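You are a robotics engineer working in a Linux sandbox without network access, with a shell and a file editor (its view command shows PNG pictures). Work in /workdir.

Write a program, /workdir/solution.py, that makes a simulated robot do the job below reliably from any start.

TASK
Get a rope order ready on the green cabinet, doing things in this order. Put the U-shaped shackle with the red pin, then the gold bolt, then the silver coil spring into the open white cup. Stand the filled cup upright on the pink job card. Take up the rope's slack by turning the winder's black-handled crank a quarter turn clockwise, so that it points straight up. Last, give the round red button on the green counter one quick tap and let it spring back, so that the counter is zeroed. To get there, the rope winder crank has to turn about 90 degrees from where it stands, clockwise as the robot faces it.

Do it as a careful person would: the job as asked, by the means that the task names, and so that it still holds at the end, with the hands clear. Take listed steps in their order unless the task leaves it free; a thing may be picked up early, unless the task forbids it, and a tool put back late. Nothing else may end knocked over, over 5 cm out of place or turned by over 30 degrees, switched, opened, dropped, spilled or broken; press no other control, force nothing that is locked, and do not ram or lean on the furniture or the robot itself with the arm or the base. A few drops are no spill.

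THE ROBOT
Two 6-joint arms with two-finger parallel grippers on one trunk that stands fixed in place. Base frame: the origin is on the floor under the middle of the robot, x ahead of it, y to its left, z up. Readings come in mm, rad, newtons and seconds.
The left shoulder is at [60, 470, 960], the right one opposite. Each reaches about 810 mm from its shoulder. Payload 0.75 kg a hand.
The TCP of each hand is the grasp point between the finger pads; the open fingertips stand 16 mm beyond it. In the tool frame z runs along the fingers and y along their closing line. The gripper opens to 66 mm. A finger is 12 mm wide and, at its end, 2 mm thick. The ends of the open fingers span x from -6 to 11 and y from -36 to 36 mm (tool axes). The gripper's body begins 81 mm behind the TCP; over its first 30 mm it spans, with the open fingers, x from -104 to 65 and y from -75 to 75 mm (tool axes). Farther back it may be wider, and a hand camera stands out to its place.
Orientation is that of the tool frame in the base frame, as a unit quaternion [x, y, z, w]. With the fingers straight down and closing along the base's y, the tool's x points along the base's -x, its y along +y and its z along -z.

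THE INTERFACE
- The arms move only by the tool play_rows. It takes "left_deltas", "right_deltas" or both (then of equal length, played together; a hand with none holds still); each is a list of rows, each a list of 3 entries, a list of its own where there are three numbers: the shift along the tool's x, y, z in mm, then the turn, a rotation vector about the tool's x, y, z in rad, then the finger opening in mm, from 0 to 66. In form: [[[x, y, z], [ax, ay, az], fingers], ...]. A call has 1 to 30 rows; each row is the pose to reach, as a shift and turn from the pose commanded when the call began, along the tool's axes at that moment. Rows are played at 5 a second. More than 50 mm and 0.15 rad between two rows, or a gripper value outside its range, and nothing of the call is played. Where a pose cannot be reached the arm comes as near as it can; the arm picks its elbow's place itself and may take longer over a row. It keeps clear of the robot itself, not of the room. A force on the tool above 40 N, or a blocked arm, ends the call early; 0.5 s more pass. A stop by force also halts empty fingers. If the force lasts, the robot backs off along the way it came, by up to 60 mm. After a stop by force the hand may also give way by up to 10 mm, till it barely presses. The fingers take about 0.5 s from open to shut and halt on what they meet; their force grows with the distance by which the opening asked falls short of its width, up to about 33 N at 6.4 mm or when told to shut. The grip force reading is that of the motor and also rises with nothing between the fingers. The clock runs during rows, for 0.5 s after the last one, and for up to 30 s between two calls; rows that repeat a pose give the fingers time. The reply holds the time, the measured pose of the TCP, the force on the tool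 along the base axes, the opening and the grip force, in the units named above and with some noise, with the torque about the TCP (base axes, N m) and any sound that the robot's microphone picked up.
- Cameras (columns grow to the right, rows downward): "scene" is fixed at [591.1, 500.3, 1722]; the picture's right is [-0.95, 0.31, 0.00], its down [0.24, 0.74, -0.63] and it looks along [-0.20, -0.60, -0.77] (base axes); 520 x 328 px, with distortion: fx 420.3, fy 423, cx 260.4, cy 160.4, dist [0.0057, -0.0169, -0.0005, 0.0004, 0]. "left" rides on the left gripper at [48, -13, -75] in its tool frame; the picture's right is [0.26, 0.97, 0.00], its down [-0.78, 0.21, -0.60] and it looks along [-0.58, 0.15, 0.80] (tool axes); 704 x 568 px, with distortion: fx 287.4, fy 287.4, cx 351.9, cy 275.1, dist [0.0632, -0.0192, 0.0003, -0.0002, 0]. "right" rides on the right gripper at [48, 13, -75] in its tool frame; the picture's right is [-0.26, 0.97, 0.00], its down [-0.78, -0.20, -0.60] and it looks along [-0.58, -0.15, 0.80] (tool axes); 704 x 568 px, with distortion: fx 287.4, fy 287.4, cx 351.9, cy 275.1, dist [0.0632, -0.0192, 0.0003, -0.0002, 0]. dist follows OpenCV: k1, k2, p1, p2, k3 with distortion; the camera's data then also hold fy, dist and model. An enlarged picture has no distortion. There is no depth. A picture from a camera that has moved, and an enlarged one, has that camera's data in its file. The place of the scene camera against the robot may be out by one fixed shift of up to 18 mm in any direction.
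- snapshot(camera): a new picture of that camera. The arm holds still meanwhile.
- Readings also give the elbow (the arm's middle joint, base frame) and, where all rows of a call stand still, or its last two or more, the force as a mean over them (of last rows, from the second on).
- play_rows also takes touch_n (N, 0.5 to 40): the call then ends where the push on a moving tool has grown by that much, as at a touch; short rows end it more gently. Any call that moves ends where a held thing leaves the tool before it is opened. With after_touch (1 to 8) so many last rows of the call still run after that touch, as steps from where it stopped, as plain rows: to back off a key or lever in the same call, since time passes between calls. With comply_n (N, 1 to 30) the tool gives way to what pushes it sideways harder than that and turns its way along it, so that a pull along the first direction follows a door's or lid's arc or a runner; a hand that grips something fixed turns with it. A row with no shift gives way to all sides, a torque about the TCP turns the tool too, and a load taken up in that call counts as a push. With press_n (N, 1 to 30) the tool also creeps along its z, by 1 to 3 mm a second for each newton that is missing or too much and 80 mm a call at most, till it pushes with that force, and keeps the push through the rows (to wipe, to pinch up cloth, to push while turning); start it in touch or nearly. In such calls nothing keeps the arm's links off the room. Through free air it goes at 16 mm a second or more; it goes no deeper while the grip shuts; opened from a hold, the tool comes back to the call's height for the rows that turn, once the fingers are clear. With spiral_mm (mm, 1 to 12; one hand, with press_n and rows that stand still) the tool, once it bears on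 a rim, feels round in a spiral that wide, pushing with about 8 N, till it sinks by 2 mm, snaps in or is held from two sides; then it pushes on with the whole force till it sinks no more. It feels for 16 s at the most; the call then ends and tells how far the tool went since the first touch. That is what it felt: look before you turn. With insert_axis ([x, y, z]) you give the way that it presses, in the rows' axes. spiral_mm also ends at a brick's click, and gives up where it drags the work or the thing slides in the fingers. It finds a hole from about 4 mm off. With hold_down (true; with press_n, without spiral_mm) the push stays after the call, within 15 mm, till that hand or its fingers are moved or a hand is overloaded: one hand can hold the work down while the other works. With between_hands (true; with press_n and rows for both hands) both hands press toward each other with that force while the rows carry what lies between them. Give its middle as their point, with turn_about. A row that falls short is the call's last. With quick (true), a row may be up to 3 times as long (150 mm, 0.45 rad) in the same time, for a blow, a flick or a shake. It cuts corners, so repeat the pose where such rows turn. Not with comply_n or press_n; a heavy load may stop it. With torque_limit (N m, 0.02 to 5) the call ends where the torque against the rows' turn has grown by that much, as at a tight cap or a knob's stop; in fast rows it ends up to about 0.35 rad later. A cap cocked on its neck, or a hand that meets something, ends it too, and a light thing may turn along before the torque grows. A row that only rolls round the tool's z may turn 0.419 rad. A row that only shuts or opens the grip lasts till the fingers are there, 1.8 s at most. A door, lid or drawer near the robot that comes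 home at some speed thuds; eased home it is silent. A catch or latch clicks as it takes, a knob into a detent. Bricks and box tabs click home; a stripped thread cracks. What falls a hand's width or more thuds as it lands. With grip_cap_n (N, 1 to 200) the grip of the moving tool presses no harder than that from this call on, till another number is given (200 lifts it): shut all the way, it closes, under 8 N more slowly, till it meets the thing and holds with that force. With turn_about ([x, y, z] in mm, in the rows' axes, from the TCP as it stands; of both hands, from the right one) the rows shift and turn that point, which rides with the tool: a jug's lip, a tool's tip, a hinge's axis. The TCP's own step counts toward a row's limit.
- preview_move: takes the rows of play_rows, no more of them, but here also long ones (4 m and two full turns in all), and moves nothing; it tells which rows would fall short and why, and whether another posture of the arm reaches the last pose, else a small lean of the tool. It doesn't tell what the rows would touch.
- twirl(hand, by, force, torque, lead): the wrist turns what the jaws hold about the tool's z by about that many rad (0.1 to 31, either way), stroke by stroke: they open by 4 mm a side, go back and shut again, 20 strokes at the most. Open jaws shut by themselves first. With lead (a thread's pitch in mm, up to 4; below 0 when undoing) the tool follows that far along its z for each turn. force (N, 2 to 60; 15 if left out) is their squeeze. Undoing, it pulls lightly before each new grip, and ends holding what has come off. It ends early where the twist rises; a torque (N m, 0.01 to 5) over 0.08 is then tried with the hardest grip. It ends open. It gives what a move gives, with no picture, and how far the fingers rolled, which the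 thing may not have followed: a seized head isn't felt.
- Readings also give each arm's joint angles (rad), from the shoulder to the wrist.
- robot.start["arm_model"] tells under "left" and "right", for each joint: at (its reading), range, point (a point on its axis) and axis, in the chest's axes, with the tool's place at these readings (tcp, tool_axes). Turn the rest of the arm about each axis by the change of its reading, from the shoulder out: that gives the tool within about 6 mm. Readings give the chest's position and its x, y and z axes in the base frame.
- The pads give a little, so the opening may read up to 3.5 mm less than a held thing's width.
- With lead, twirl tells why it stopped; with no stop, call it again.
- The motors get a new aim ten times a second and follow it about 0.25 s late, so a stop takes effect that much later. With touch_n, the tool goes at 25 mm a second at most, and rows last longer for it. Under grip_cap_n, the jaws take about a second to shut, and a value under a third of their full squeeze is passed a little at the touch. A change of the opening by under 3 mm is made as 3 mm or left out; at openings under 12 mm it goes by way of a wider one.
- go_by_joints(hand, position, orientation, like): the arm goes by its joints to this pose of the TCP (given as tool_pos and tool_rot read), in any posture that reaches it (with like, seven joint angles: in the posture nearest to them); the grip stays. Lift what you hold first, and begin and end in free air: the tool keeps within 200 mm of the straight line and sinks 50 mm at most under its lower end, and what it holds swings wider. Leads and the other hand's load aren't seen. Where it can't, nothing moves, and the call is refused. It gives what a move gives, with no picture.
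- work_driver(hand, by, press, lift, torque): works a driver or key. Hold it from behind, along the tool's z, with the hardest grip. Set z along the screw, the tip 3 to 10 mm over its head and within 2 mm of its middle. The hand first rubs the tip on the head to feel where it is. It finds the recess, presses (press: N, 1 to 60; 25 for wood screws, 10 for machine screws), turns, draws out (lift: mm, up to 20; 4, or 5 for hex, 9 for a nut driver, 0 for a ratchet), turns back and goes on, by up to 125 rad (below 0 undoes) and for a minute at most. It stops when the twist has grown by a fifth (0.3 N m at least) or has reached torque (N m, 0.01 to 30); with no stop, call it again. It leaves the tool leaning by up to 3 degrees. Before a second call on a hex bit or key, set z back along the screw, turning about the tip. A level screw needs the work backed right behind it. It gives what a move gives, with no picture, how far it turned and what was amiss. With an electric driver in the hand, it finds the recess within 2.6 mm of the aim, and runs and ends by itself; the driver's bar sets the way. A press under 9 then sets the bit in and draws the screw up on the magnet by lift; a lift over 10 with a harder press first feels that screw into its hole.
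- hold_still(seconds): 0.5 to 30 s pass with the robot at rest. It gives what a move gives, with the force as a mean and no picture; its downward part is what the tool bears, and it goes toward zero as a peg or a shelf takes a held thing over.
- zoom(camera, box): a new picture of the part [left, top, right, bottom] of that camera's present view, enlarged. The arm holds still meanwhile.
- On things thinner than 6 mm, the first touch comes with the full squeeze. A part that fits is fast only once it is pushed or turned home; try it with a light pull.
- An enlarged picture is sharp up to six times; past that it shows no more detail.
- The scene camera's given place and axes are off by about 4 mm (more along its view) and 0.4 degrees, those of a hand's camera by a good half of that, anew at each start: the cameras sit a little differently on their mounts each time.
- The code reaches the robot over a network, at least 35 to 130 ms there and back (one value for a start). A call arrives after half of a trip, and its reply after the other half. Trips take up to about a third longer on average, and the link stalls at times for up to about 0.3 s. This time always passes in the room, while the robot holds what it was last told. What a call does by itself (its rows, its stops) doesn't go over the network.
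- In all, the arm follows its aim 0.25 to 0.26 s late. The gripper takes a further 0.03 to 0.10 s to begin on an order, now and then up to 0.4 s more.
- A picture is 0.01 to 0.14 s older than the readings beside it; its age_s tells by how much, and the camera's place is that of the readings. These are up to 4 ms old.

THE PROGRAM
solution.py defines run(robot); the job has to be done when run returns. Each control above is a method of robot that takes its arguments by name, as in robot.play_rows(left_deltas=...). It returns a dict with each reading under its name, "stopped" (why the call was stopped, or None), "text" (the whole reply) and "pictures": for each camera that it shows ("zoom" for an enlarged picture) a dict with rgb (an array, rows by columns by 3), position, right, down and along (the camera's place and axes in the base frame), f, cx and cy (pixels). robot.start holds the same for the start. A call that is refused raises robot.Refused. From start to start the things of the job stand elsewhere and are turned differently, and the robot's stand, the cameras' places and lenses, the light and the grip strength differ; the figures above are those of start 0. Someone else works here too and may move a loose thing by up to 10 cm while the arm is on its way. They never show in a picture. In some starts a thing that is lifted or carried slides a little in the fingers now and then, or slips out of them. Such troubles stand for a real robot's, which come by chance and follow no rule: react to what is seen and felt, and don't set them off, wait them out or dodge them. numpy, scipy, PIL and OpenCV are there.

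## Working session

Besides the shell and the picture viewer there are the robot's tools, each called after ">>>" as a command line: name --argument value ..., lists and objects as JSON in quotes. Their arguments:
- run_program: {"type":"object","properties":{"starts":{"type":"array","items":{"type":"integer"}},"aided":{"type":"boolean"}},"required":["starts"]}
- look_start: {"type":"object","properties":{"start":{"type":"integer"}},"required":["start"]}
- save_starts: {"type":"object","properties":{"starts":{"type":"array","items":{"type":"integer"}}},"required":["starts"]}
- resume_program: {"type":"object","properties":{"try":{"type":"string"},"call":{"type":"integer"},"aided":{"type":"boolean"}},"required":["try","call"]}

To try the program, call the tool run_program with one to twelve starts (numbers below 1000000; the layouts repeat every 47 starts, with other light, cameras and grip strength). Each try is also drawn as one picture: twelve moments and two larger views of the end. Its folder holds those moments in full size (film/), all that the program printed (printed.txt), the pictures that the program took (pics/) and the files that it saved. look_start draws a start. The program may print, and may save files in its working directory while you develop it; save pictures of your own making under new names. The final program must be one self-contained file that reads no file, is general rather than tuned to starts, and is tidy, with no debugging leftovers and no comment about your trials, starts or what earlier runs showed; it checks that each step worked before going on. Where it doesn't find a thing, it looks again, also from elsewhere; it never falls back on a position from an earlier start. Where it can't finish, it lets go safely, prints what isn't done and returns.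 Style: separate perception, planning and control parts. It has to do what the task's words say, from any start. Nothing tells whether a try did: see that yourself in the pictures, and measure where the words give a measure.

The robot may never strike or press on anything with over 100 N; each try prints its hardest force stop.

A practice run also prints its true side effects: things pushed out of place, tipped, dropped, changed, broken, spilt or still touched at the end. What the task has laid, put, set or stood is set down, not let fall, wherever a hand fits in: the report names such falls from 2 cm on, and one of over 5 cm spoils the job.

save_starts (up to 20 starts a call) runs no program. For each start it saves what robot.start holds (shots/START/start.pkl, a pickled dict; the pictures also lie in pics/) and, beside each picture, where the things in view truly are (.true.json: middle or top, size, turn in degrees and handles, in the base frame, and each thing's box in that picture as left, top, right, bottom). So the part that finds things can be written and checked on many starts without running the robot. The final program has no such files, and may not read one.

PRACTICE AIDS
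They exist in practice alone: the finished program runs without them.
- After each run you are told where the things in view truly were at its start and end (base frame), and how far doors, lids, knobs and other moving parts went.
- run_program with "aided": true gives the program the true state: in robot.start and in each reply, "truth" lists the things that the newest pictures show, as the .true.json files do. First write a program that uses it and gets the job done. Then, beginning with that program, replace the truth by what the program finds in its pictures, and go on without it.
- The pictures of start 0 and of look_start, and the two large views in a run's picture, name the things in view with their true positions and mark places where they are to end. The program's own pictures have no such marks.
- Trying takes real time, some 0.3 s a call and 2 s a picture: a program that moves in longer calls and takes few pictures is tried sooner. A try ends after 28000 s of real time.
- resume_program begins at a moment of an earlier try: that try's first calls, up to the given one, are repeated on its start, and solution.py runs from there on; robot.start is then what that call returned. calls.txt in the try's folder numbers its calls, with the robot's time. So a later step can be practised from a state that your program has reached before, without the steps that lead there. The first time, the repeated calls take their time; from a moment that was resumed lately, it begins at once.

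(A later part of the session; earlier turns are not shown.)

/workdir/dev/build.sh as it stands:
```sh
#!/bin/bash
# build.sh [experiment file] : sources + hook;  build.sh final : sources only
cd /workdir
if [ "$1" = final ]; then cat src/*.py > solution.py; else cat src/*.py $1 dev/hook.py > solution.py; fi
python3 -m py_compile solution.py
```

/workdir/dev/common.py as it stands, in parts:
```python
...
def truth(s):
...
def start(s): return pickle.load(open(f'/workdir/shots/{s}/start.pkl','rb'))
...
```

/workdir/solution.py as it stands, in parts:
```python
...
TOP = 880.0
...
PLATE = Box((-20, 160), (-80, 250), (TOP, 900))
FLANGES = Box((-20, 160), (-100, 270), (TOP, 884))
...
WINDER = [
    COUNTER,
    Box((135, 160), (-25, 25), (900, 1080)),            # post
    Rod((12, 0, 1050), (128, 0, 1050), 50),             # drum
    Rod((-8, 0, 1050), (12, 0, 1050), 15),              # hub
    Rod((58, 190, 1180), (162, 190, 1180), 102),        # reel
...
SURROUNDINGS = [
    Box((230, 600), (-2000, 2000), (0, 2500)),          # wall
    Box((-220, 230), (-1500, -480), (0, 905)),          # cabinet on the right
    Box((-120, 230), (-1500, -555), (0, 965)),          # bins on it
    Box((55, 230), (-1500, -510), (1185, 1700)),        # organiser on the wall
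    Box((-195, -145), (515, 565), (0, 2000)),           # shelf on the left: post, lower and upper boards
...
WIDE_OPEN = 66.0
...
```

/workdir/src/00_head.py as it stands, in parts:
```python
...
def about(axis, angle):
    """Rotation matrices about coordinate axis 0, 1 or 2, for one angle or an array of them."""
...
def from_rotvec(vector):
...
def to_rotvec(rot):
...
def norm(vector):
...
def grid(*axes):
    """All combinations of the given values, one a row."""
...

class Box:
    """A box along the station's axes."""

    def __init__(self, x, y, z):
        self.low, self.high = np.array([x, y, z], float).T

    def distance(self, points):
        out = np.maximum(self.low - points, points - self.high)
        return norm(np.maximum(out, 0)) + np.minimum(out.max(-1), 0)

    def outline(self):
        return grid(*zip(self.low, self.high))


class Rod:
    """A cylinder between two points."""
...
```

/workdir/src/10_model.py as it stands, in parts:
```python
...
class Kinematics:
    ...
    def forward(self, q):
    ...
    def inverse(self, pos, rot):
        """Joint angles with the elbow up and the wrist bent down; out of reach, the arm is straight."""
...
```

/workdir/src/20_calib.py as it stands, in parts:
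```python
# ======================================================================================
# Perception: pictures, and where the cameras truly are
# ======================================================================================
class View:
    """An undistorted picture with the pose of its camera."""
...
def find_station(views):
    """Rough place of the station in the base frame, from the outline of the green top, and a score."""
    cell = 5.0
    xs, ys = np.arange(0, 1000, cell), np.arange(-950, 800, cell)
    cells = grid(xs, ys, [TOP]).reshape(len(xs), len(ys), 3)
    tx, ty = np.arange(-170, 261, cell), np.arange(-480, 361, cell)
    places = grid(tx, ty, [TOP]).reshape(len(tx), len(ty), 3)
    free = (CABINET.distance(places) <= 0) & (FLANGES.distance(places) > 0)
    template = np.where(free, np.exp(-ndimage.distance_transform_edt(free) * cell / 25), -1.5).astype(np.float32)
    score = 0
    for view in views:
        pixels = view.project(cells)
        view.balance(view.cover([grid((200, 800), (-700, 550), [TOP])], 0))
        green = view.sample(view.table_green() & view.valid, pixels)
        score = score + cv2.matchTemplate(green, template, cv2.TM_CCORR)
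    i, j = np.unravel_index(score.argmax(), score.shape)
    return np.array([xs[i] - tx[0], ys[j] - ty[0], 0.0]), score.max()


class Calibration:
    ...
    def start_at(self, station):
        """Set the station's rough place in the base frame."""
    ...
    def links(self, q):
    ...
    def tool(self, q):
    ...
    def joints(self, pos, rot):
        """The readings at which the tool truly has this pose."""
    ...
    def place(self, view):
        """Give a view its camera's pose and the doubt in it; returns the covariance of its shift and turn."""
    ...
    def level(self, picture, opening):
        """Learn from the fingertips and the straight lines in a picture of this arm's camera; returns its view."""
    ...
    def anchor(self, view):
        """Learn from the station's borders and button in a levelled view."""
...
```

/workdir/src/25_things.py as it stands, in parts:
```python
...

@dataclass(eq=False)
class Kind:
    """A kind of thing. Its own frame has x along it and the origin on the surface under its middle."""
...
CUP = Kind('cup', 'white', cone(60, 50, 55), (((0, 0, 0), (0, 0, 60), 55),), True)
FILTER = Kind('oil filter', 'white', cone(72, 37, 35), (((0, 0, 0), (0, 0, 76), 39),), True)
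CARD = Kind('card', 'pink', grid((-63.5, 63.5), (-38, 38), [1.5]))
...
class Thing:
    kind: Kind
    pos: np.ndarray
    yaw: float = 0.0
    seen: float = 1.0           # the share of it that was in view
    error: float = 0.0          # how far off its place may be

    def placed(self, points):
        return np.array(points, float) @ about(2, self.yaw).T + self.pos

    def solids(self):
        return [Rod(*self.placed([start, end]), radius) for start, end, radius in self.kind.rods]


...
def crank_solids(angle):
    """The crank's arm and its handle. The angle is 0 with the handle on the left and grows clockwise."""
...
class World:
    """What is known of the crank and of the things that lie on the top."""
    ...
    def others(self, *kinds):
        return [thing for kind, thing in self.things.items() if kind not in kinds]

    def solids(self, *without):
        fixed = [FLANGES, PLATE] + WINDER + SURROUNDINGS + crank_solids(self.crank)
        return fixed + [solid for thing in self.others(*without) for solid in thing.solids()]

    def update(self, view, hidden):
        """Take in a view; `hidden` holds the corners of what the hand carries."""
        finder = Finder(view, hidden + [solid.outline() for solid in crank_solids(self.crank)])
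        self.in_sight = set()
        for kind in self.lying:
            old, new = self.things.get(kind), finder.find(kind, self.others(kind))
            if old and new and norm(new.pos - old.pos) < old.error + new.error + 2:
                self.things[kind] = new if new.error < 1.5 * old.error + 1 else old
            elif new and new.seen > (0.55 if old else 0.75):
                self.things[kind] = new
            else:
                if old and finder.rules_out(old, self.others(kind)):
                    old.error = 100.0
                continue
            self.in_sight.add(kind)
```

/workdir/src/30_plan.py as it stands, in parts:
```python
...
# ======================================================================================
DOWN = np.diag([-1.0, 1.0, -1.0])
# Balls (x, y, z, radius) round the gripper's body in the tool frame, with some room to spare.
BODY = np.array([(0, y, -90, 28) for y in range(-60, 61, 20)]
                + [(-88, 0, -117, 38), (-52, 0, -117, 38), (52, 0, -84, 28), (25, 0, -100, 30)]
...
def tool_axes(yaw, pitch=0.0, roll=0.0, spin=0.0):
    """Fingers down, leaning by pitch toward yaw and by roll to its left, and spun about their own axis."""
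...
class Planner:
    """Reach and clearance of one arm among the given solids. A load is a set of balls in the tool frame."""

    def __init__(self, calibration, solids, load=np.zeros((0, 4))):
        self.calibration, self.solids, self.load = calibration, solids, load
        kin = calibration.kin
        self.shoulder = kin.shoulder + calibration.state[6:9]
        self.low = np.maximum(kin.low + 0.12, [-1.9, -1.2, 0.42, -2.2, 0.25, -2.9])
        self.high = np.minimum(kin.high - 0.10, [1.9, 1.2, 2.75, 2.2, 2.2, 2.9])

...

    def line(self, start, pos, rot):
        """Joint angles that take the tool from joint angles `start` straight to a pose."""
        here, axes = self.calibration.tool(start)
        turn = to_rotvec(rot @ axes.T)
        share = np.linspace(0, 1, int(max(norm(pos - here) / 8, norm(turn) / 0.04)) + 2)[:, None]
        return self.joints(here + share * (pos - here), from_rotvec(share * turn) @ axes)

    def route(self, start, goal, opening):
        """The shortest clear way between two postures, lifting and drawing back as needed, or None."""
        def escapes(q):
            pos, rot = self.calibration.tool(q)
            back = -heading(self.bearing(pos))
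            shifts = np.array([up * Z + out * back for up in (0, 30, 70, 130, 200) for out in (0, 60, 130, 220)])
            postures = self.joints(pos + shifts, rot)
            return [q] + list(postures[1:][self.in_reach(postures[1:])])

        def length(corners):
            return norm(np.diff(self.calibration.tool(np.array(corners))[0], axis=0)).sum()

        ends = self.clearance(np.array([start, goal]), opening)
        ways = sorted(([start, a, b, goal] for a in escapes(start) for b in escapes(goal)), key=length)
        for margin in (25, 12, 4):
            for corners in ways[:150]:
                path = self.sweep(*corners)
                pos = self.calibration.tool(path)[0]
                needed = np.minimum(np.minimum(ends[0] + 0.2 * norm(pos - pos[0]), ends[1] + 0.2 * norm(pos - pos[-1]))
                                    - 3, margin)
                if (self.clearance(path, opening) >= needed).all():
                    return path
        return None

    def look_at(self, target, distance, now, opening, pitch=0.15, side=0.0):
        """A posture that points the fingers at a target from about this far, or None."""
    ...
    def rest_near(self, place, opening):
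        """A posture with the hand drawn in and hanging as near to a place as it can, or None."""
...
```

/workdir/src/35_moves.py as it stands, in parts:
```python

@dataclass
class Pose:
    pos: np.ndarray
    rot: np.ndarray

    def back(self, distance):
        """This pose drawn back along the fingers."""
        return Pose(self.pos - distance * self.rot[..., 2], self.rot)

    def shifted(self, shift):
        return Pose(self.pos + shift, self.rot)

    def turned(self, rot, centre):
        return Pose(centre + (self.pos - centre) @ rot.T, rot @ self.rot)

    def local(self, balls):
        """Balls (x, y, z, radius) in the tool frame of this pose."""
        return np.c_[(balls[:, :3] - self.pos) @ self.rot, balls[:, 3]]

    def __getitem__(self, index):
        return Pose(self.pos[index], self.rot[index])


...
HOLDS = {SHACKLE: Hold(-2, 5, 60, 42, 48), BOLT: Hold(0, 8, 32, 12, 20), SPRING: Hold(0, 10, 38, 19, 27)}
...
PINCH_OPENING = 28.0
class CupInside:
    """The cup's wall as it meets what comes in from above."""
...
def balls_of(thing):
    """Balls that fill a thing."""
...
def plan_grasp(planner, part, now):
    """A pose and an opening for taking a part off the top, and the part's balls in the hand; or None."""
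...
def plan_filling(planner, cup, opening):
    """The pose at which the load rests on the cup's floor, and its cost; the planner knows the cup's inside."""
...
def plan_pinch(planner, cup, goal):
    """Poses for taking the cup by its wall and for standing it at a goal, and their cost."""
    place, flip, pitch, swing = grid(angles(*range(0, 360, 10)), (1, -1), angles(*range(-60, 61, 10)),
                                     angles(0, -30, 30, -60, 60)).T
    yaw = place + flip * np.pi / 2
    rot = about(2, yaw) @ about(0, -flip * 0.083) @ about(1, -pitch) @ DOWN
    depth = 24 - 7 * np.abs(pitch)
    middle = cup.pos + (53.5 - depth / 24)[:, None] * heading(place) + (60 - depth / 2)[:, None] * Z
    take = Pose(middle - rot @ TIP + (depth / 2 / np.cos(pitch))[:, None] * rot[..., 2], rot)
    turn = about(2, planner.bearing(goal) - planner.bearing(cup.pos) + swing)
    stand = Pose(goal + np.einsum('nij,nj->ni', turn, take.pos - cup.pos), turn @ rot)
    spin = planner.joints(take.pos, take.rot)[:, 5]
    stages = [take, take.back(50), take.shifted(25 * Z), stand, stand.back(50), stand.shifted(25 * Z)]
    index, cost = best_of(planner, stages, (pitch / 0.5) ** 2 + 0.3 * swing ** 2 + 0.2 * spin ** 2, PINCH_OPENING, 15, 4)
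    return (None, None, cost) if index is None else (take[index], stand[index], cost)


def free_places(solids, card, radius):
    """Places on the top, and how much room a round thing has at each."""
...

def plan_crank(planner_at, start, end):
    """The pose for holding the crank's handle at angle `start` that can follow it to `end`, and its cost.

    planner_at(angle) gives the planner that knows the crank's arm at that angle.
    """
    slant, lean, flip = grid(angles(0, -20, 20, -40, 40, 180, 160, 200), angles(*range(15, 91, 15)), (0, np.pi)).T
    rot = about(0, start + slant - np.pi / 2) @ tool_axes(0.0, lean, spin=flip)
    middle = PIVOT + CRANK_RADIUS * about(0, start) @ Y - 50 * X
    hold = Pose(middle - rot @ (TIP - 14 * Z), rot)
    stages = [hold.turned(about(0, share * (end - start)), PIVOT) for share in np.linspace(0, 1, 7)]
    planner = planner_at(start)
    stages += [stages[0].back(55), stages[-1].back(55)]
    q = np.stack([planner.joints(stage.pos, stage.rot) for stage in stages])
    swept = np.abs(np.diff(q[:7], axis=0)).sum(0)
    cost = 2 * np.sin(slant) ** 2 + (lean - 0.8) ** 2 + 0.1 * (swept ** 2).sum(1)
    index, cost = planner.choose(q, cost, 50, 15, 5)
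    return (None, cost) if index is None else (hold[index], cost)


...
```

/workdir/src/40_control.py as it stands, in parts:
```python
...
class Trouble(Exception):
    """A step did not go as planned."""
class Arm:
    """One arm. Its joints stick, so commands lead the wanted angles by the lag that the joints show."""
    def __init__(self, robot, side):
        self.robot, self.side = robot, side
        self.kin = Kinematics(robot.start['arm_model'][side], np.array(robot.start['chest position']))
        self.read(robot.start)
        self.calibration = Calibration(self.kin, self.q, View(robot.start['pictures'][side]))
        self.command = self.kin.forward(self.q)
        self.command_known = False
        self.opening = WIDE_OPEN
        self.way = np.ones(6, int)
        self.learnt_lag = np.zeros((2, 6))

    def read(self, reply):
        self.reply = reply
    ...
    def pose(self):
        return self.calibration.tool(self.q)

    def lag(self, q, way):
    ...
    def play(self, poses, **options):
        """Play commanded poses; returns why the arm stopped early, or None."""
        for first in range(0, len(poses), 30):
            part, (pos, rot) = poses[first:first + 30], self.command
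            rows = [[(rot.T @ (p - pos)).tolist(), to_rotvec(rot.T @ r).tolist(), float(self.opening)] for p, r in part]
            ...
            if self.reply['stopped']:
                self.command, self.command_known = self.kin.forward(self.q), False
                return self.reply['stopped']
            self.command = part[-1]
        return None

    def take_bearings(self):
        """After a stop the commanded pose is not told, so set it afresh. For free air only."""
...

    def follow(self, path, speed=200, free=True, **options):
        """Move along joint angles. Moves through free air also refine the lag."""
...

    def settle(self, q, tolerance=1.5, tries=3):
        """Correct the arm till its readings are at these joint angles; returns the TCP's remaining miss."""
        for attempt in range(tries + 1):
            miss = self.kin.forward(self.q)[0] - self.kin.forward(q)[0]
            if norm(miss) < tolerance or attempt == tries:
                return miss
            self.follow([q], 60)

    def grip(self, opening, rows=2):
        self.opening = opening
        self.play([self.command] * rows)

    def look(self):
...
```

```bash
cd /workdir; python3 - <<'E'
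p='src/35_moves.py'; s=open(p).read()
s=s.replace("    yaw = place + flip * np.pi / 2\n    rot = about(2, yaw) @ about(0, -flip * 0.083) @ about(1, -pitch) @ DOWN\n","    rot = tool_axes(place + flip * np.pi / 2, pitch, flip / 12)\n")
s=s.replace('''def plan_crank(planner_at, start, end):
    """The pose for holding the crank's handle at angle `start` that can follow it to `end`, and its cost.

    planner_at(angle) gives the planner that knows the crank's arm at that angle.
    """''','''def plan_crank(planner, start, end):
    """The pose for holding the crank's handle at angle `start` that can follow it to `end`, and its cost."""''').replace("    planner = planner_at(start)\n","")
s=s.replace('''    def __getitem__(self, index):
        return Pose(self.pos[index], self.rot[index])
''','''    def near(self, other, shift, turn):
        return norm(self.pos - other.pos) < shift and norm(to_rotvec(self.rot @ other.rot.T)) < turn

    def __getitem__(self, index):
        return Pose(self.pos[index], self.rot[index])
''')
pose=s[s.index("@dataclass\nclass Pose:"):s.index("@dataclass\nclass Hold:")]
s=s.replace(pose,'')
open(p,'w').write(s)
p='src/00_head.py'; s=open(p).read()
s=s.replace("class Box:",pose.replace("class Pose:\n",'class Pose:\n    """Place and axes of the tool, or arrays of them."""\n')+"class Box:")
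open(p,'w').write(s)

p='src/25_things.py'; s=open(p).read()
s=s.replace("old.error = 100.0","old.error = LOST").replace("        return [thing for kind, thing in self.things.items() if kind not in kinds]","        return [thing for kind, thing in self.things.items() if kind not in kinds and thing.error < LOST]")
s=s.replace("@dataclass(eq=False)\nclass Thing:","LOST = 100.0\n\n\n@dataclass(eq=False)\nclass Thing:").replace("[1.5]))\n\n\nLOST","[1.5]))\nLOST").replace("# how far off its place may be","# how far off its place may be; LOST when it is no longer there")
s=s.replace("if old and new and norm(","if old and new and old.error < LOST and norm(")
s=s.replace('''    def solids(self, *without):
        fixed = [FLANGES, PLATE] + WINDER + SURROUNDINGS + crank_solids(self.crank)
''','''    def solids(self, *without):
        fixed = [FLANGES, PLATE] + WINDER + SURROUNDINGS + ([] if 'crank' in without else crank_solids(self.crank))
''')
open(p,'w').write(s)

p='src/40_control.py'; s=open(p).read()
s=s.replace('''        self.learnt_lag = np.zeros((2, 6))
''','''        self.learnt_lag = np.zeros((2, 6))
        self.load = NO_LOAD
''').replace('''        return self.calibration.tool(self.q)
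''','''        return Pose(*self.calibration.tool(self.q))

    def solids(self):
        elbow, wrist, pos, _ = self.calibration.links(self.q)
        return [Rod(elbow, wrist, 55), Rod(wrist, pos, 90)]

    def load_corners(self):
        """Corners round what the hand carries, in the station frame."""
        corners = (self.load[:, None, :3] + (self.load[:, None, 3:] + 3) * grid(*[(-1, 1)] * 3)).reshape(-1, 3)
        return [corners @ self.pose().rot.T + self.pose().pos] if len(corners) else []
''')
s=s.replace('''                self.command, self.command_known = self.kin.forward(self.q), False
''','''                self.command, self.command_known = self.reached([self.command] + part), False
''').replace('''    def take_bearings(self):''','''    def reached(self, poses):
        """The pose on a commanded line that the tool has got to: a stop leaves the command there."""
        q = self.kin.inverse(*map(np.array, zip(*poses)))
        pos, rot = self.kin.forward(np.vstack([np.linspace(a, b, 30) for a, b in zip(q, q[1:])]))
        nearest = norm(pos - self.kin.forward(self.q)[0]).argmin()
        return pos[nearest], rot[nearest]

    def take_bearings(self):''')
s=s.replace('''    def grip(self, opening, rows=2):
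        self.opening = opening
        self.play([self.command] * rows)
''','''    def slide(self, pose, speed=100, **options):
        """Move straight to a pose; returns why the arm stopped early, or None."""
        here = self.pose()
        turn = to_rotvec(pose.rot @ here.rot.T)
        share = np.linspace(0, 1, int(max(norm(pose.pos - here.pos) / 8, norm(turn) / 0.04)) + 2)[1:, None]
        path = self.calibration.joints(here.pos + share * (pose.pos - here.pos), from_rotvec(share * turn) @ here.rot)
        return self.follow(path, speed, **options)

    def grip(self, opening, rows=1):
        self.opening = opening
        return self.play([self.command] * rows)
''').replace('''    def settle(self, q, tolerance=1.5, tries=3):
        """Correct the arm till its readings are at these joint angles; returns the TCP's remaining miss."""
        for attempt in range(tries + 1):
            miss = self.kin.forward(self.q)[0] - self.kin.forward(q)[0]
            if norm(miss) < tolerance or attempt == tries:
                return miss
            self.follow([q], 60)
''','''    def settle(self, pose, tolerance=1.5):
        """Correct the arm, in free air, till it has this pose."""
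        for _ in range(3):
            if norm(self.pose().pos - pose.pos) > tolerance:
                self.follow([self.calibration.joints(pose.pos, pose.rot)], 60)
''')
open(p,'w').write(s)
p='src/30_plan.py'; s=open(p).read()
old=s[s.index("    def line(self, start, pos, rot):"):s.index("    def route(self")]
s=s.replace(old,'').replace("load=np.zeros((0, 4))):","load=NO_LOAD):").replace("DOWN = np.diag([-1.0, 1.0, -1.0])\n","DOWN = np.diag([-1.0, 1.0, -1.0])\nNO_LOAD = np.zeros((0, 4))\n")
open(p,'w').write(s)
E
cat > src/50_task.py <<'E'


# ======================================================================================
# The job
# ======================================================================================
class Job:
    # Looks that cover the top: x, y, distance, pitch and turn to the side.
    SURVEY = [(-80, -300, 280, 0.1, 0), (90, -330, 280, 0.3, -0.3), (-80, -100, 260, 0.2, 0.3)]
    SEARCH = [(90, -200, 260, 0.3, 0.1), (-140, -380, 200, 0, -0.3), (-140, -220, 200, 0, 0), (-130, -20, 200, 0.2, 0.3),
              (0, -380, 200, 0.1, 0), (0, -200, 200, 0.1, 0), (-110, 130, 260, 0.6, 0.3)]
    RESTS = {'left': np.array([-220, 340, 1130]), 'right': np.array([-220, -380, 1130])}

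    def __init__(self, robot):
        self.robot, self.world = robot, World()
        self.left, self.right = Arm(robot, 'left'), Arm(robot, 'right')

    # ---- Moving and looking

    def planner(self, arm, *without, extra=()):
        other = self.left if arm is self.right else self.right
        return Planner(arm.calibration, self.world.solids(*without) + other.solids() + list(extra), arm.load)

    def travel(self, arm, q, speed=200):
        """Go through free air to a posture."""
        arm.take_bearings()
        path = None if q is None else self.planner(arm).route(arm.q, q, arm.width)
        if path is None:
            raise Trouble(f'no clear way for the {arm.side} arm')
        self.expect_no_stop(arm.follow(path, speed))

    def go_to(self, arm, pose, speed=200):
        self.travel(arm, arm.calibration.joints(pose.pos, pose.rot), speed)

    @staticmethod
    def expect_no_stop(stopped):
        if stopped:
            raise Trouble(stopped)

    def rest(self, arm):
        self.travel(arm, self.planner(arm).rest_near(self.RESTS[arm.side], arm.width))

    def aim(self, arm, x, y, distance, pitch=0.1, side=0.0, z=TOP):
        """Point the hand's camera at a place; False if no posture does."""
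        q = self.planner(arm).look_at(np.array([x, y, z], float), distance, arm.q, arm.width, pitch, side)
        if q is not None:
            self.travel(arm, q)
        return q is not None

    def look(self, arm):
        view = arm.look()
        arm.calibration.anchor(view)
        self.world.update(view, arm.load_corners())
        return view

    def find_bearings(self):
        """Find the station, and survey the top with the right hand."""
        arms, pictures = (self.left, self.right), self.robot.start['pictures']
        scene = View(pictures['scene'])
        first = [arm.calibration.level(pictures[arm.side], arm.width) for arm in arms]
        station = find_station([scene] + first)
        for arm in arms:
            arm.calibration.start_at(station)
        if self.left.pose().pos[1] < 250:
            self.rest(self.left)
        self.world.things[CUP] = Thing(CUP, np.array([60, -270, TOP]))
        views = first[1:] + [self.right.look() for look in self.SURVEY if self.aim(self.right, *look)]
        self.world.things.clear()
        self.right.calibration.start_at(np.zeros(3))
        for view in views:
            self.right.calibration.place(view)
        station = find_station([scene] + views)
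        for arm in arms:
            arm.calibration.start_at(station)
        for view in views[::-1]:
            self.right.calibration.anchor(view)
        for view in views:
            self.right.calibration.place(view)
            self.world.update(view, [])
        for kind in (CUP, FILTER, CARD):
            self.know(kind)

    def know(self, kind):
        """Where a thing lies; it is searched for if that is not known well."""
        def known():
            return kind in self.world.things and self.world.things[kind].error < 12

        def looks():
            for look in [None] + self.SURVEY[:1] + self.SEARCH + self.SURVEY[1:]:
                hint = self.world.things.get(kind)
                if look:
                    yield look
                    hint = self.world.things.get(kind) if kind in self.world.in_sight else None
                if hint:
                    yield *hint.pos[:2] - [25, 0], 230
                    yield *self.world.things[kind].pos[:2], 190, 0.1, 0.5

        for look in looks():
            if known():
                break
            if self.aim(self.right, *look):
                self.look(self.right)
        if not known():
            raise Trouble(f'the {kind.name} was not found')
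        return self.world.things[kind]

    def approach(self, kind, plan, distance, tries=4):
        """Hover over a thing, and plan for it as seen from there. plan(thing) gives a pose, and more."""
        arm, seen_from = self.right, None
        for _ in range(tries + 1):
            planned = plan(self.know(kind))
            hover = planned[0].back(distance)
            if seen_from and kind in self.world.in_sight and hover.near(seen_from, 30, 0.4) and hover.near(arm.pose(), 30, 0.4):
                return planned
            self.go_to(arm, hover)
            self.look(arm)
            seen_from = arm.pose()
            if kind not in self.world.in_sight:
                self.world.things[kind].error = max(self.world.things[kind].error, 20)
        raise Trouble(f'the {kind.name} is not seen from near by')

    # ---- Handling

    def take(self, kind, pose, opening, load, least_width):
        """Reach down, close on a thing and check that it is held."""
        arm = self.right
        arm.opening = opening
        self.expect_no_stop(arm.slide(pose.back(50)) or arm.slide(pose.back(28)))
        arm.settle(pose.back(28))
        self.expect_no_stop(arm.slide(pose, 50, free=False))
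        print('  at', kind.name, arm.pose().pos - pose.pos, arm.reply['right_wrist_force'])
        arm.grip(0, 3)
        print('  width', arm.width, arm.reply['right_grip_force'], arm.pose().pos - pose.pos)
        if arm.width < least_width:
            raise Trouble(f'the fingers missed the {kind.name}')
        arm.load = load
        self.world.lying.remove(kind)
        del self.world.things[kind]

    def put_in_cup(self, kind):
        arm, hold = self.right, HOLDS[kind]

        def grasp(part):
            return required(plan_grasp(self.planner(arm, kind), part, arm.pose().rot), f'the {kind.name} is out of reach')

        def filling(cup):
            pose, _ = plan_filling(self.planner(arm, CUP, extra=[CupInside(cup)]), cup, hold.after)
            return [required(pose, 'the cup is out of reach')]

        pose, opening, load = self.approach(kind, grasp, 60)
        self.take(kind, pose, opening, load, hold.width / 2)
        self.expect_no_stop(arm.slide(pose.back(45), free=False))
        pose, = self.approach(CUP, filling, 115)
        self.expect_no_stop(arm.slide(pose.back(78)))
        arm.settle(pose.back(78))
        stopped = arm.slide(pose, 25, free=False, touch_n=7)
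        print('  in cup', bool(stopped), arm.pose().pos - pose.pos, arm.width, arm.reply['right_wrist_force'])
        arm.grip(arm.width + hold.after - hold.width + 2, 2)
        arm.load = NO_LOAD
        self.expect_no_stop(arm.slide(pose.back(100), free=False))
        arm.grip(WIDE_OPEN)
        self.look(arm)

    def move_cup(self, goal):
        arm = self.right

        def pinch(cup):
            take, stand, _ = plan_pinch(self.planner(arm, CUP), cup, goal)
            return required(take, 'the cup is out of reach'), stand, take.local(balls_of(cup))

        cup = self.know(CUP)
        self.aim(arm, *cup.pos[:2], 170)
        self.look(arm)
        take, stand, load = pinch(self.know(CUP))
        self.go_to(arm, take.back(60))
        self.look(arm)
        self.take(CUP, take, PINCH_OPENING, load, -1)
        self.expect_no_stop(arm.slide(take.shifted(25 * Z), 50, free=False))
        arm.look()
        self.go_to(arm, stand.shifted(25 * Z), 100)
        arm.settle(stand.shifted(25 * Z))
        arm.look()
        self.expect_no_stop(arm.slide(stand, 30, free=False))
        print('  stood', arm.pose().pos - stand.pos, arm.width, arm.reply['right_wrist_force'])
        arm.grip(PINCH_OPENING, 2)
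        arm.load = NO_LOAD
        self.world.lying.insert(0, CUP)
        self.world.things[CUP] = Thing(CUP, goal, error=10)
        self.expect_no_stop(arm.slide(stand.back(60), free=False))
        arm.grip(WIDE_OPEN)
        self.aim(arm, *goal[:2], 170)
        self.look(arm)

    def bring_cup_near(self):
        arm, cup = self.right, self.know(CUP)
        planner = self.planner(arm, CUP)
        if norm((cup.pos - planner.shoulder)[:2]) < 625:
            return
        for kind in HOLDS:
            self.know(kind)
        planner = self.planner(arm, CUP)
        places, room, off_card = free_places(planner.solids, self.know(CARD), 55)
        reach = norm((places - planner.shoulder)[:, :2])
        cost = (np.maximum(reach - 560, 0) / 40) ** 2 + (np.maximum(45 - room, 0) / 20) ** 2 + norm(places - cup.pos) / 200 + (np.maximum(10 - off_card, 0) / 10) ** 2
        goal = places[np.where((room > 8) & (off_card > -3), cost, np.inf).argmin()]
        print('cup to', goal, 'from', cup.pos)
        self.move_cup(goal)


def required(value, complaint):
    if value is None:
        raise Trouble(complaint)
    return value
E
sed -i 's/    return np.array(\[xs\[i\] - tx\[0\], ys\[j\] - ty\[0\], 0.0\]), score.max()/    return np.array([xs[i] - tx[0] - 8, ys[j] - ty[0], 0.0])/; s/from the outline of the green top, and a score\./from the outline of the green top./' src/20_calib.py
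cat > dev/x_fill.py <<'E'
def run(robot):
    job=Job(robot); job.find_bearings()
    print('station',-job.right.calibration.state[6:9])
    for k,t in job.world.things.items(): print(k.name,t.pos-job.right.calibration.state[6:9],'%.0f err %.1f'%(np.degrees(t.yaw),t.error))
    job.bring_cup_near()
    for k in HOLDS: job.put_in_cup(k)
    job.move_cup(job.know(CARD).pos)
E
dev/build.sh dev/x_fill.py
```

```text
(no output)
```

>>> run_program --starts '[1,0]'

```text
start 1: the program crashed; ended at 133 s after 136 calls; force stops 0; side effects: bench bolt is still touched; shackle was dropped, not set down; shackle was let fall 8 cm into its place; picture: runs/010_start1/film.png
truly, at the start (base frame, mm): shackle middle [331.0, -324.0, 885.0], turned 169.0 degrees; stain cup middle [492.0, -99.0, 910.0], turned 55.0 degrees; hex bolt middle [347.0, -224.0, 891.0], turned -38.0 degrees; coil spring middle [330.0, -84.0, 889.0], turned -35.0 degrees; index card middle [460.0, -250.0, 881.0], turned 90.0 degrees; rope winder crank middle [534.0, 62.0, 1050.0], turned to 90.0 degrees (shut 0.0, open 360.0); counter reset button middle [461.0, 245.0, 935.0], slid to -0.0 (shut 0.0, open 6.0); rope reel middle [580.0, 250.0, 1180.0], turned to 55.8 degrees (shut 0.0, open 360.0); stock drivers drawer middle [412.0, 0.0, 778.0], slid to 0.0 (shut 0.0, open 288.0); new oil filter middle [580.0, -250.0, 917.0], turned -90.0 degrees; stock spares drawer middle [412.0, -243.0, 778.0], slid to 0.0 (shut 0.0, open 288.0); screwdriver middle [411.0, 94.0, 746.0], turned 0.0 degrees; stock pliers drawer middle [412.0, 243.0, 778.0], slid to 0.0 (shut 0.0, open 288.0)
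truly, at the end (base frame, mm): shackle middle [479.0, -96.0, 889.0], turned -116.0 degrees; stain cup middle [491.0, -96.0, 910.0], turned 54.0 degrees; hex bolt middle [472.0, -111.0, 1010.0], turned 40.0 degrees; coil spring middle [330.0, -84.0, 889.0], turned -35.0 degrees; index card middle [460.0, -250.0, 881.0], turned 90.0 degrees; rope winder crank middle [534.0, 62.0, 1050.0], turned to 90.0 degrees (shut 0.0, open 360.0); counter reset button middle [461.0, 245.0, 935.0], slid to -0.0 (shut 0.0, open 6.0); new oil filter middle [580.0, -250.0, 917.0], turned -90.0 degrees; stock drivers drawer middle [412.0, 0.0, 778.0], slid to 0.0 (shut 0.0, open 288.0); stock spares drawer middle [412.0, -243.0, 778.0], slid to 0.0 (shut 0.0, open 288.0); rope reel middle [580.0, 250.0, 1180.0], turned to 55.8 degrees (shut 0.0, open 360.0); stock sprockets drawer middle [412.0, 0.0, 641.0], slid to 0.0 (shut 0.0, open 288.0); stock brushes drawer middle [412.0, -243.0, 641.0], slid to 0.0 (shut 0.0, open 288.0); stock pliers drawer middle [412.0, 243.0, 778.0], slid to 0.0 (shut 0.0, open 288.0)
truly, parts that move: rope winder crank turns from 0 (shut) to 360 (open) degrees: 90 at the start, 90 to 90 on the way, 90 at the end; counter reset button slides from 0 (shut) to 6 (open) mm: -0 at the start, -0 to -0 on the way, -0 at the end; rope reel turns from 0 (shut) to 360 (open) degrees: 55.8 at the start, 55.8 to 55.8 on the way, 55.8 at the end; stock drivers drawer slides from 0 (shut) to 288 (open) mm: 0 at the start, 0 to 0 on the way, 0 at the end; stock spares drawer slides from 0 (shut) to 288 (open) mm: 0 at the start, 0 to 0 on the way, 0 at the end; stock pliers drawer slides from 0 (shut) to 288 (open) mm: 0 at the start, 0 to 0 on the way, 0 at the end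; organizer m4 drawer slides from 0 (shut) to 116 (open) mm: -0 at the start, -0 to -0 on the way, -0 at the end; organizer 5/16 drawer slides from 0 (shut) to 116 (open) mm: 0 at the start, 0 to 0 on the way, 0 at the end
station [472.3  61.    1.2]
cup [495.8 -98.  881.2] 0 err 4.0
oil filter [ 580.3 -249.5  881.2] 0 err 4.2
bolt [ 349.8 -223.   881.2] 143 err 3.8
card [ 463.8 -249.   881.2] 90 err 4.3
spring [331.3 -83.5 881.2] 143 err 3.4
shackle [ 334.2 -323.3  881.2] 170 err 3.8
  at shackle [ 1.6 -0.2  0.6] [3.1, 0.8, 6.4]
  width 48.2 31.8 [ 1.8 -0.3 -0.3]
   [call 58 stopped: stopped in row 2 (right hand): the force on the tool changed by as much as was asked; the ]
  in cup True [-8.9 -9.2 76.1] 48.2 [15.6, 14.2, 5.6]
  at bolt [ 1.4 -1.1  1.1] [1.7, 3.2, 6.1]
  width 18.2 31.9 [ 1.8 -0.8  1.1]
Traceback (most recent call last):
  File "solution.py", line 1388, in run
    try: _run(_Proxy(robot))
         ~~~~^^^^^^^^^^^^^^^
  File "solution.py", line 1366, in run
    for k in HOLDS: job.put_in_cup(k)
                    ~~~~~~~~~~~~~~^^^
  File "solution.py", line 1300, in put_in_cup
    pose, = self.approach(CUP, filling, 115)
            ~~~~~~~~~~~~~^^^^^^^^^^^^^^^^^^^
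  File "solution.py", line 1267, in approach
    raise Trouble(f'the {kind.name} is not seen from near by')
<run_path>.Trouble: the cup is not seen from near by

start 0: the program crashed; ended at 196 s after 185 calls; force stops 2, the hardest at 40 N; side effects: bench bolt is still touched; shackle was dropped, not set down; shackle was let fall 7 cm into its place; picture: runs/010_start0/film.png
truly, at the start (base frame, mm): shackle middle [440.0, -313.0, 885.0], turned -47.0 degrees; stain cup middle [682.0, -168.0, 910.0], turned 93.0 degrees; hex bolt middle [448.0, -235.0, 891.0], turned -24.0 degrees; coil spring middle [498.0, -103.0, 889.0], turned 3.0 degrees; index card middle [595.0, -354.0, 881.0], turned -91.0 degrees; rope winder crank middle [584.0, 12.0, 1050.0], turned to 90.0 degrees (shut 0.0, open 360.0); counter reset button middle [511.0, 195.0, 935.0], slid to -0.0 (shut 0.0, open 6.0); rope reel middle [630.0, 200.0, 1180.0], turned to 55.8 degrees (shut 0.0, open 360.0); stock spares drawer middle [462.0, -293.0, 778.0], slid to 0.0 (shut 0.0, open 288.0); stock pliers drawer middle [462.0, 193.0, 778.0], slid to 0.0 (shut 0.0, open 288.0); screwdriver middle [461.0, 44.0, 746.0], turned 0.0 degrees; carburetor middle [417.0, -348.0, 763.0], turned -84.0 degrees; stock drivers drawer middle [462.0, -50.0, 778.0], slid to 0.0 (shut 0.0, open 288.0); screwdriver middle [497.0, -101.0, 746.0], turned 21.0 degrees
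truly, at the end (base frame, mm): shackle middle [616.0, -147.0, 889.0], turned -6.0 degrees; stain cup middle [612.0, -153.0, 910.0], turned 96.0 degrees; hex bolt middle [585.0, -172.0, 1011.0], turned 30.0 degrees; coil spring middle [498.0, -103.0, 889.0], turned 3.0 degrees; index card middle [595.0, -354.0, 881.0], turned -91.0 degrees; rope winder crank middle [584.0, 12.0, 1050.0], turned to 90.0 degrees (shut 0.0, open 360.0); counter reset button middle [511.0, 195.0, 935.0], slid to -0.0 (shut 0.0, open 6.0); new oil filter middle [713.0, -300.0, 918.0], turned -90.0 degrees; stock drivers drawer middle [462.0, -50.0, 778.0], slid to 0.0 (shut 0.0, open 288.0); stock spares drawer middle [462.0, -293.0, 778.0], slid to 0.0 (shut 0.0, open 288.0); screwdriver middle [497.0, -101.0, 746.0], turned 21.0 degrees; carburetor middle [417.0, -348.0, 763.0], turned -84.0 degrees; rope reel middle [630.0, 200.0, 1180.0], turned to 55.8 degrees (shut 0.0, open 360.0); screwdriver middle [461.0, 44.0, 746.0], turned 0.0 degrees; stock pliers drawer middle [462.0, 193.0, 778.0], slid to 0.0 (shut 0.0, open 288.0); stock sprockets drawer middle [462.0, -50.0, 641.0], slid to 0.0 (shut 0.0, open 288.0)
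truly, parts that move: rope winder crank turns from 0 (shut) to 360 (open) degrees: 90 at the start, 90 to 90 on the way, 90 at the end; counter reset button slides from 0 (shut) to 6 (open) mm: -0 at the start, -0 to -0 on the way, -0 at the end; rope reel turns from 0 (shut) to 360 (open) degrees: 55.8 at the start, 55.8 to 55.8 on the way, 55.8 at the end; stock spares drawer slides from 0 (shut) to 288 (open) mm: 0 at the start, 0 to 0 on the way, 0 at the end; stock pliers drawer slides from 0 (shut) to 288 (open) mm: 0 at the start, 0 to 0 on the way, 0 at the end; stock drivers drawer slides from 0 (shut) to 288 (open) mm: 0 at the start, 0 to 0 on the way, 0 at the end; stock brushes drawer slides from 0 (shut) to 288 (open) mm: 0 at the start, 0 to 0 on the way, 0 at the end; stock sprockets drawer slides from 0 (shut) to 288 (open) mm: 0 at the start, 0 to 0 on the way, 0 at the end
station [518.9  10.7   0.1]
cup [ 681.9 -167.3  880.1] 0 err 7.0
oil filter [ 710.9 -299.3  880.1] 0 err 5.0
shackle [ 440.1 -312.2  880.1] 313 err 3.7
bolt [ 448.4 -233.8  880.1] 157 err 3.8
card [ 594.9 -353.8  880.1] 89 err 3.9
spring [ 497.4 -101.8  880.1] 5 err 3.8
cup to [  57. -234.  880.] from [ 163. -178.  880.]
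  at cup [ 0.1 -0.   0.2] [-31.2, -16.4, -4.0]
  width 0.0 25.9 [ 0.1  1.1 -1. ]
  stood [0.6 0.4 0.7] 0.0 [3.7, 1.8, 6.8]
  at shackle [0.9 0.1 0.8] [3.2, 1.6, 6.9]
  width 47.2 33.1 [ 0.7 -0.  -0. ]
   [call 103 stopped: stopped in row 1 (right hand): the force on the tool passed its limit at 40 N (the reading]
   [call 105 stopped: stopped in row 3 (right hand): the force on the tool changed by as much as was asked; the ]
  in cup True [-25.7 -12.4  73.4] 47.2 [-25.6, -16.4, -10.4]
   [call 111 stopped: stopped (right hand): the force on the tool passed its limit at 40 N (the readings are fro]
  at bolt [0.4 0.1 0.2] [5.2, 2.5, 22.1]
  width 18.2 33.0 [0.8 2.1 0.2]
Traceback (most recent call last):
  File "solution.py", line 1388, in run
    try: _run(_Proxy(robot))
         ~~~~^^^^^^^^^^^^^^^
  File "solution.py", line 1366, in run
    for k in HOLDS: job.put_in_cup(k)
                    ~~~~~~~~~~~~~~^^^
  File "solution.py", line 1300, in put_in_cup
    pose, = self.approach(CUP, filling, 115)
            ~~~~~~~~~~~~~^^^^^^^^^^^^^^^^^^^
  File "solution.py", line 1267, in approach
    raise Trouble(f'the {kind.name} is not seen from near by')
<run_path>.Trouble: the cup is not seen from near by
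```

```bash
cd /workdir/dev; cat > calls.py <<'E'
from off import *
run=sys.argv[1]; a,b=int(sys.argv[2]),int(sys.argv[3]); h=sys.argv[4] if len(sys.argv)>4 else 'right'
np.set_printoptions(precision=1)
L=pickle.load(open('/workdir/runs/%s/log.pkl'%run,'rb'))
for n,name,k,r in L:
    if a<=n<=b:
        if 'time' not in r: print(n,name); continue
        d=k.get(h+'_deltas')
        print(n,name[:4],'%.1f'%r['time'],len(d) if d else '',np.array(d[-1][0]) if d else '','%.0f'%d[-1][2] if d else '',{x:y for x,y in k.items() if x in('touch_n','quick')} or '','p',np.array(r[h+'_tool_pos']),'F',np.array(r[h+'_wrist_force']),'w',r[h+'_grip_width'],'q3 %.2f'%r[h+'_joint angles'][3],(r['stopped'] or '')[:int(os.environ.get('W',400))])
E
python3 calls.py 010_start0 94 114; python3 calls.py 010_start1 52 62; ls ../runs/010_start0/pics | tr '\n' ' '
```

```text
94 snapshot
95 play 106.7 9 [-33.2 164.1 159.7] 0  p [ 593.2 -168.5 1015.2] F [-28.8 -15.6 -10.4] w 47.2 q3 0.66 
96 play 107.5 1 [0. 0. 0.] 0  p [ 593.4 -167.9 1015. ] F [-27.7 -14.6 -11. ] w 47.2 q3 0.66 
97 snapshot
98 play 110.8 10 [ -9.8   7.7 -31.6] 0  p [ 586.4 -158.7 1024.6] F [24.  14.1  3.9] w 47.2 q3 0.62 
99 play 111.6 1 [0. 0. 0.] 0  p [ 586.5 -159.  1024.8] F [24.5 14.5  4.1] w 47.2 q3 0.62 
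100 snapshot
101 play 113.8 5 [ 14.9 -10.7  76.2] 0  p [ 598.9 -156.7  978.5] F [4.1 2.4 5.9] w 47.2 q3 0.67 
102 play 115.3 4 [-11.5   9.  -38.6] 0  p [ 598.5 -155.1  982.9] F [ 0.1 -0.9 -9.9] w 47.2 q3 0.65 
103 play 116.5 1 [ 5.1 -0.2  2.9] 0  p [ 596.3 -153.2  983.7] F [9.  4.5 3.2] w 47.2 q3 0.66 stopped in row 1 (right hand): the force on the tool passed its limit at 40 N (the readings are from after the stop); the commanded pose is now the measured one
104 play 117.5 1 [-3.  -4.2  0.2] 0  p [ 598.5 -156.9  982.3] F [-15.   -9.2  -6.9] w 47.2 q3 0.67 
105 play 118.6 23 [ 13.2  -1.3 105.3] 0 {'touch_n': 7} p [ 598.  -158.1  983.2] F [-25.6 -16.4 -10.4] w 47.2 q3 0.66 stopped in row 3 (right hand): the force on the tool changed by as much as was asked; the commanded pose now lies on the row's line, as far along as the tool got
106 play 119.9 2 [0. 0. 0.] 55  p [ 598.1 -157.9  989.4] F [-29.1 -18.4  -9.5] w 55.3 q3 0.64 
107 play 121.1 3 [ -4.5   6.2 -55.8] 55  p [ 588.2 -157.8 1019.2] F [15.4 10.   0.1] w 55.3 q3 0.60 
108 play 121.9 1 [0. 0. 0.] 66  p [ 587.3 -157.2 1020.9] F [22.5 14.4  4.9] w 66.1 q3 0.60 
109 play 122.7 1 [0. 0. 0.] 66  p [ 587.3 -157.2 1021.1] F [21.7 13.3  4. ] w 66.1 q3 0.60 
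110 snapshot
111 go_b 124.4     p [ 586.4 -156.1 1024.6] F [7.  5.6 4. ] w 66.1 q3 0.61 stopped (right hand): the force on the tool passed its limit at 40 N (the readings are from after the stop); the commanded pose is now the measured one
112 play 126.1 5 [141.2 -94.5   5.8] 66  p [ 456.  -234.5  946.8] F [19.  11.9  1.9] w 66.1 q3 1.40 
113 play 126.9 1 [0. 0. 0.] 66  p [ 454.8 -235.5  946.4] F [19.  12.5  0.3] w 66.1 q3 1.41 
114 snapshot
52 play 54.0 1 [0. 0. 0.] 0  p [ 489.7 -105.4 1013.6] F [-24.5 -21.4 -13.2] w 48.2 q3 0.66 
53 snapshot
54 play 55.8 3 [-2.3  4.  13.4] 0  p [490.4 -99.2 977.6] F [28.5 23.2  4.9] w 48.2 q3 0.80 
55 play 56.6 1 [ 0.6  0.3 -1.6] 0  p [488.8 -99.5 980. ] F [28.3 22.8  5.1] w 48.2 q3 0.81 
56 play 57.8 3 [ 6.4 -1.3 27.9] 0  p [ 488.5 -100.8  977.4] F [-1.2 -1.5  2.1] w 48.2 q3 0.81 
57 play 59.1 3 [ -6.5  -0.5 -33.2] 0  p [ 489.4 -100.8  983.4] F [23.3 19.2  3.3] w 48.2 q3 0.82 
58 play 60.1 23 [  9.9   1.9 109.5] 0 {'touch_n': 7} p [ 490.4 -100.5  978.3] F [15.6 14.2  5.6] w 48.2 q3 0.83 stopped in row 2 (right hand): the force on the tool changed by as much as was asked; the commanded pose now lies on the row's line, as far along as the tool got
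59 play 62.5 2 [0. 0. 0.] 56  p [ 490.5 -101.   977.8] F [1.7 1.7 0.7] w 56.3 q3 0.84 
60 play 63.5 2 [ -1.2   1.7 -33. ] 56  p [ 485.3 -102.7  998.6] F [-1.6 -0.4 -9.9] w 56.3 q3 0.76 
61 play 64.5 1 [0. 0. 0.] 66  p [ 485.2 -102.6 1002. ] F [-3.7 -3.5 -9.6] w 66.1 q3 0.75 
62 play 65.2 1 [0. 0. 0.] 66  p [ 485.3 -102.6 1002.5] F [-3.3 -2.  -8.1] w 66.1 q3 0.75 
000_left.json 000_left.png 000_right.json 000_right.png 000_scene.json 000_scene.png 007_right.json 007_right.png 010_right.json 010_right.png 014_right.json 014_right.png 017_right.json 017_right.png 021_right.json 021_right.png 033_right.json 033_right.png 040_right.json 040_right.png 049_right.json 049_right.png 052_right.json 052_right.png 062_right.json 062_right.png 066_right.json 066_right.png 069_right.json 069_right.png 073_right.json 073_right.png 076_right.json 076_right.png 080_right.json 080_right.png 083_right.json 083_right.png 087_right.json 087_right.png 090_right.json 090_right.png 094_right.json 094_right.png 097_right.json 097_right.png 101_right.json 101_right.png 104_right.json 104_right.png 108_right.json 108_right.png 111_right.json 111_right.png 115_right.json 115_right.png 118_right.json 118_right.png 130_right.json 130_right.png 135_right.json 135_right.png 147_right.json 147_right.png 151_right.json 151_right.png 154_right.json 154_right.png 157_right.json 157_right.png 161_right.json 161_right.png 164_right.json 164_right.png 167_right.json 167_right.png 171_right.json 171_right.png 174_right.json 174_right.png 177_right.json 177_right.png 181_right.json 181_right.png 184_right.json 184_right.png 187_right.json 187_right.png 191_right.json 191_right.png 194_right.json 194_right.png 197_right.json 197_right.png 200_right.json 200_right.png 204_right.json 204_right.png 207_right.json 207_right.png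 210_right.json 210_right.png 213_right.json 213_right.png 
```

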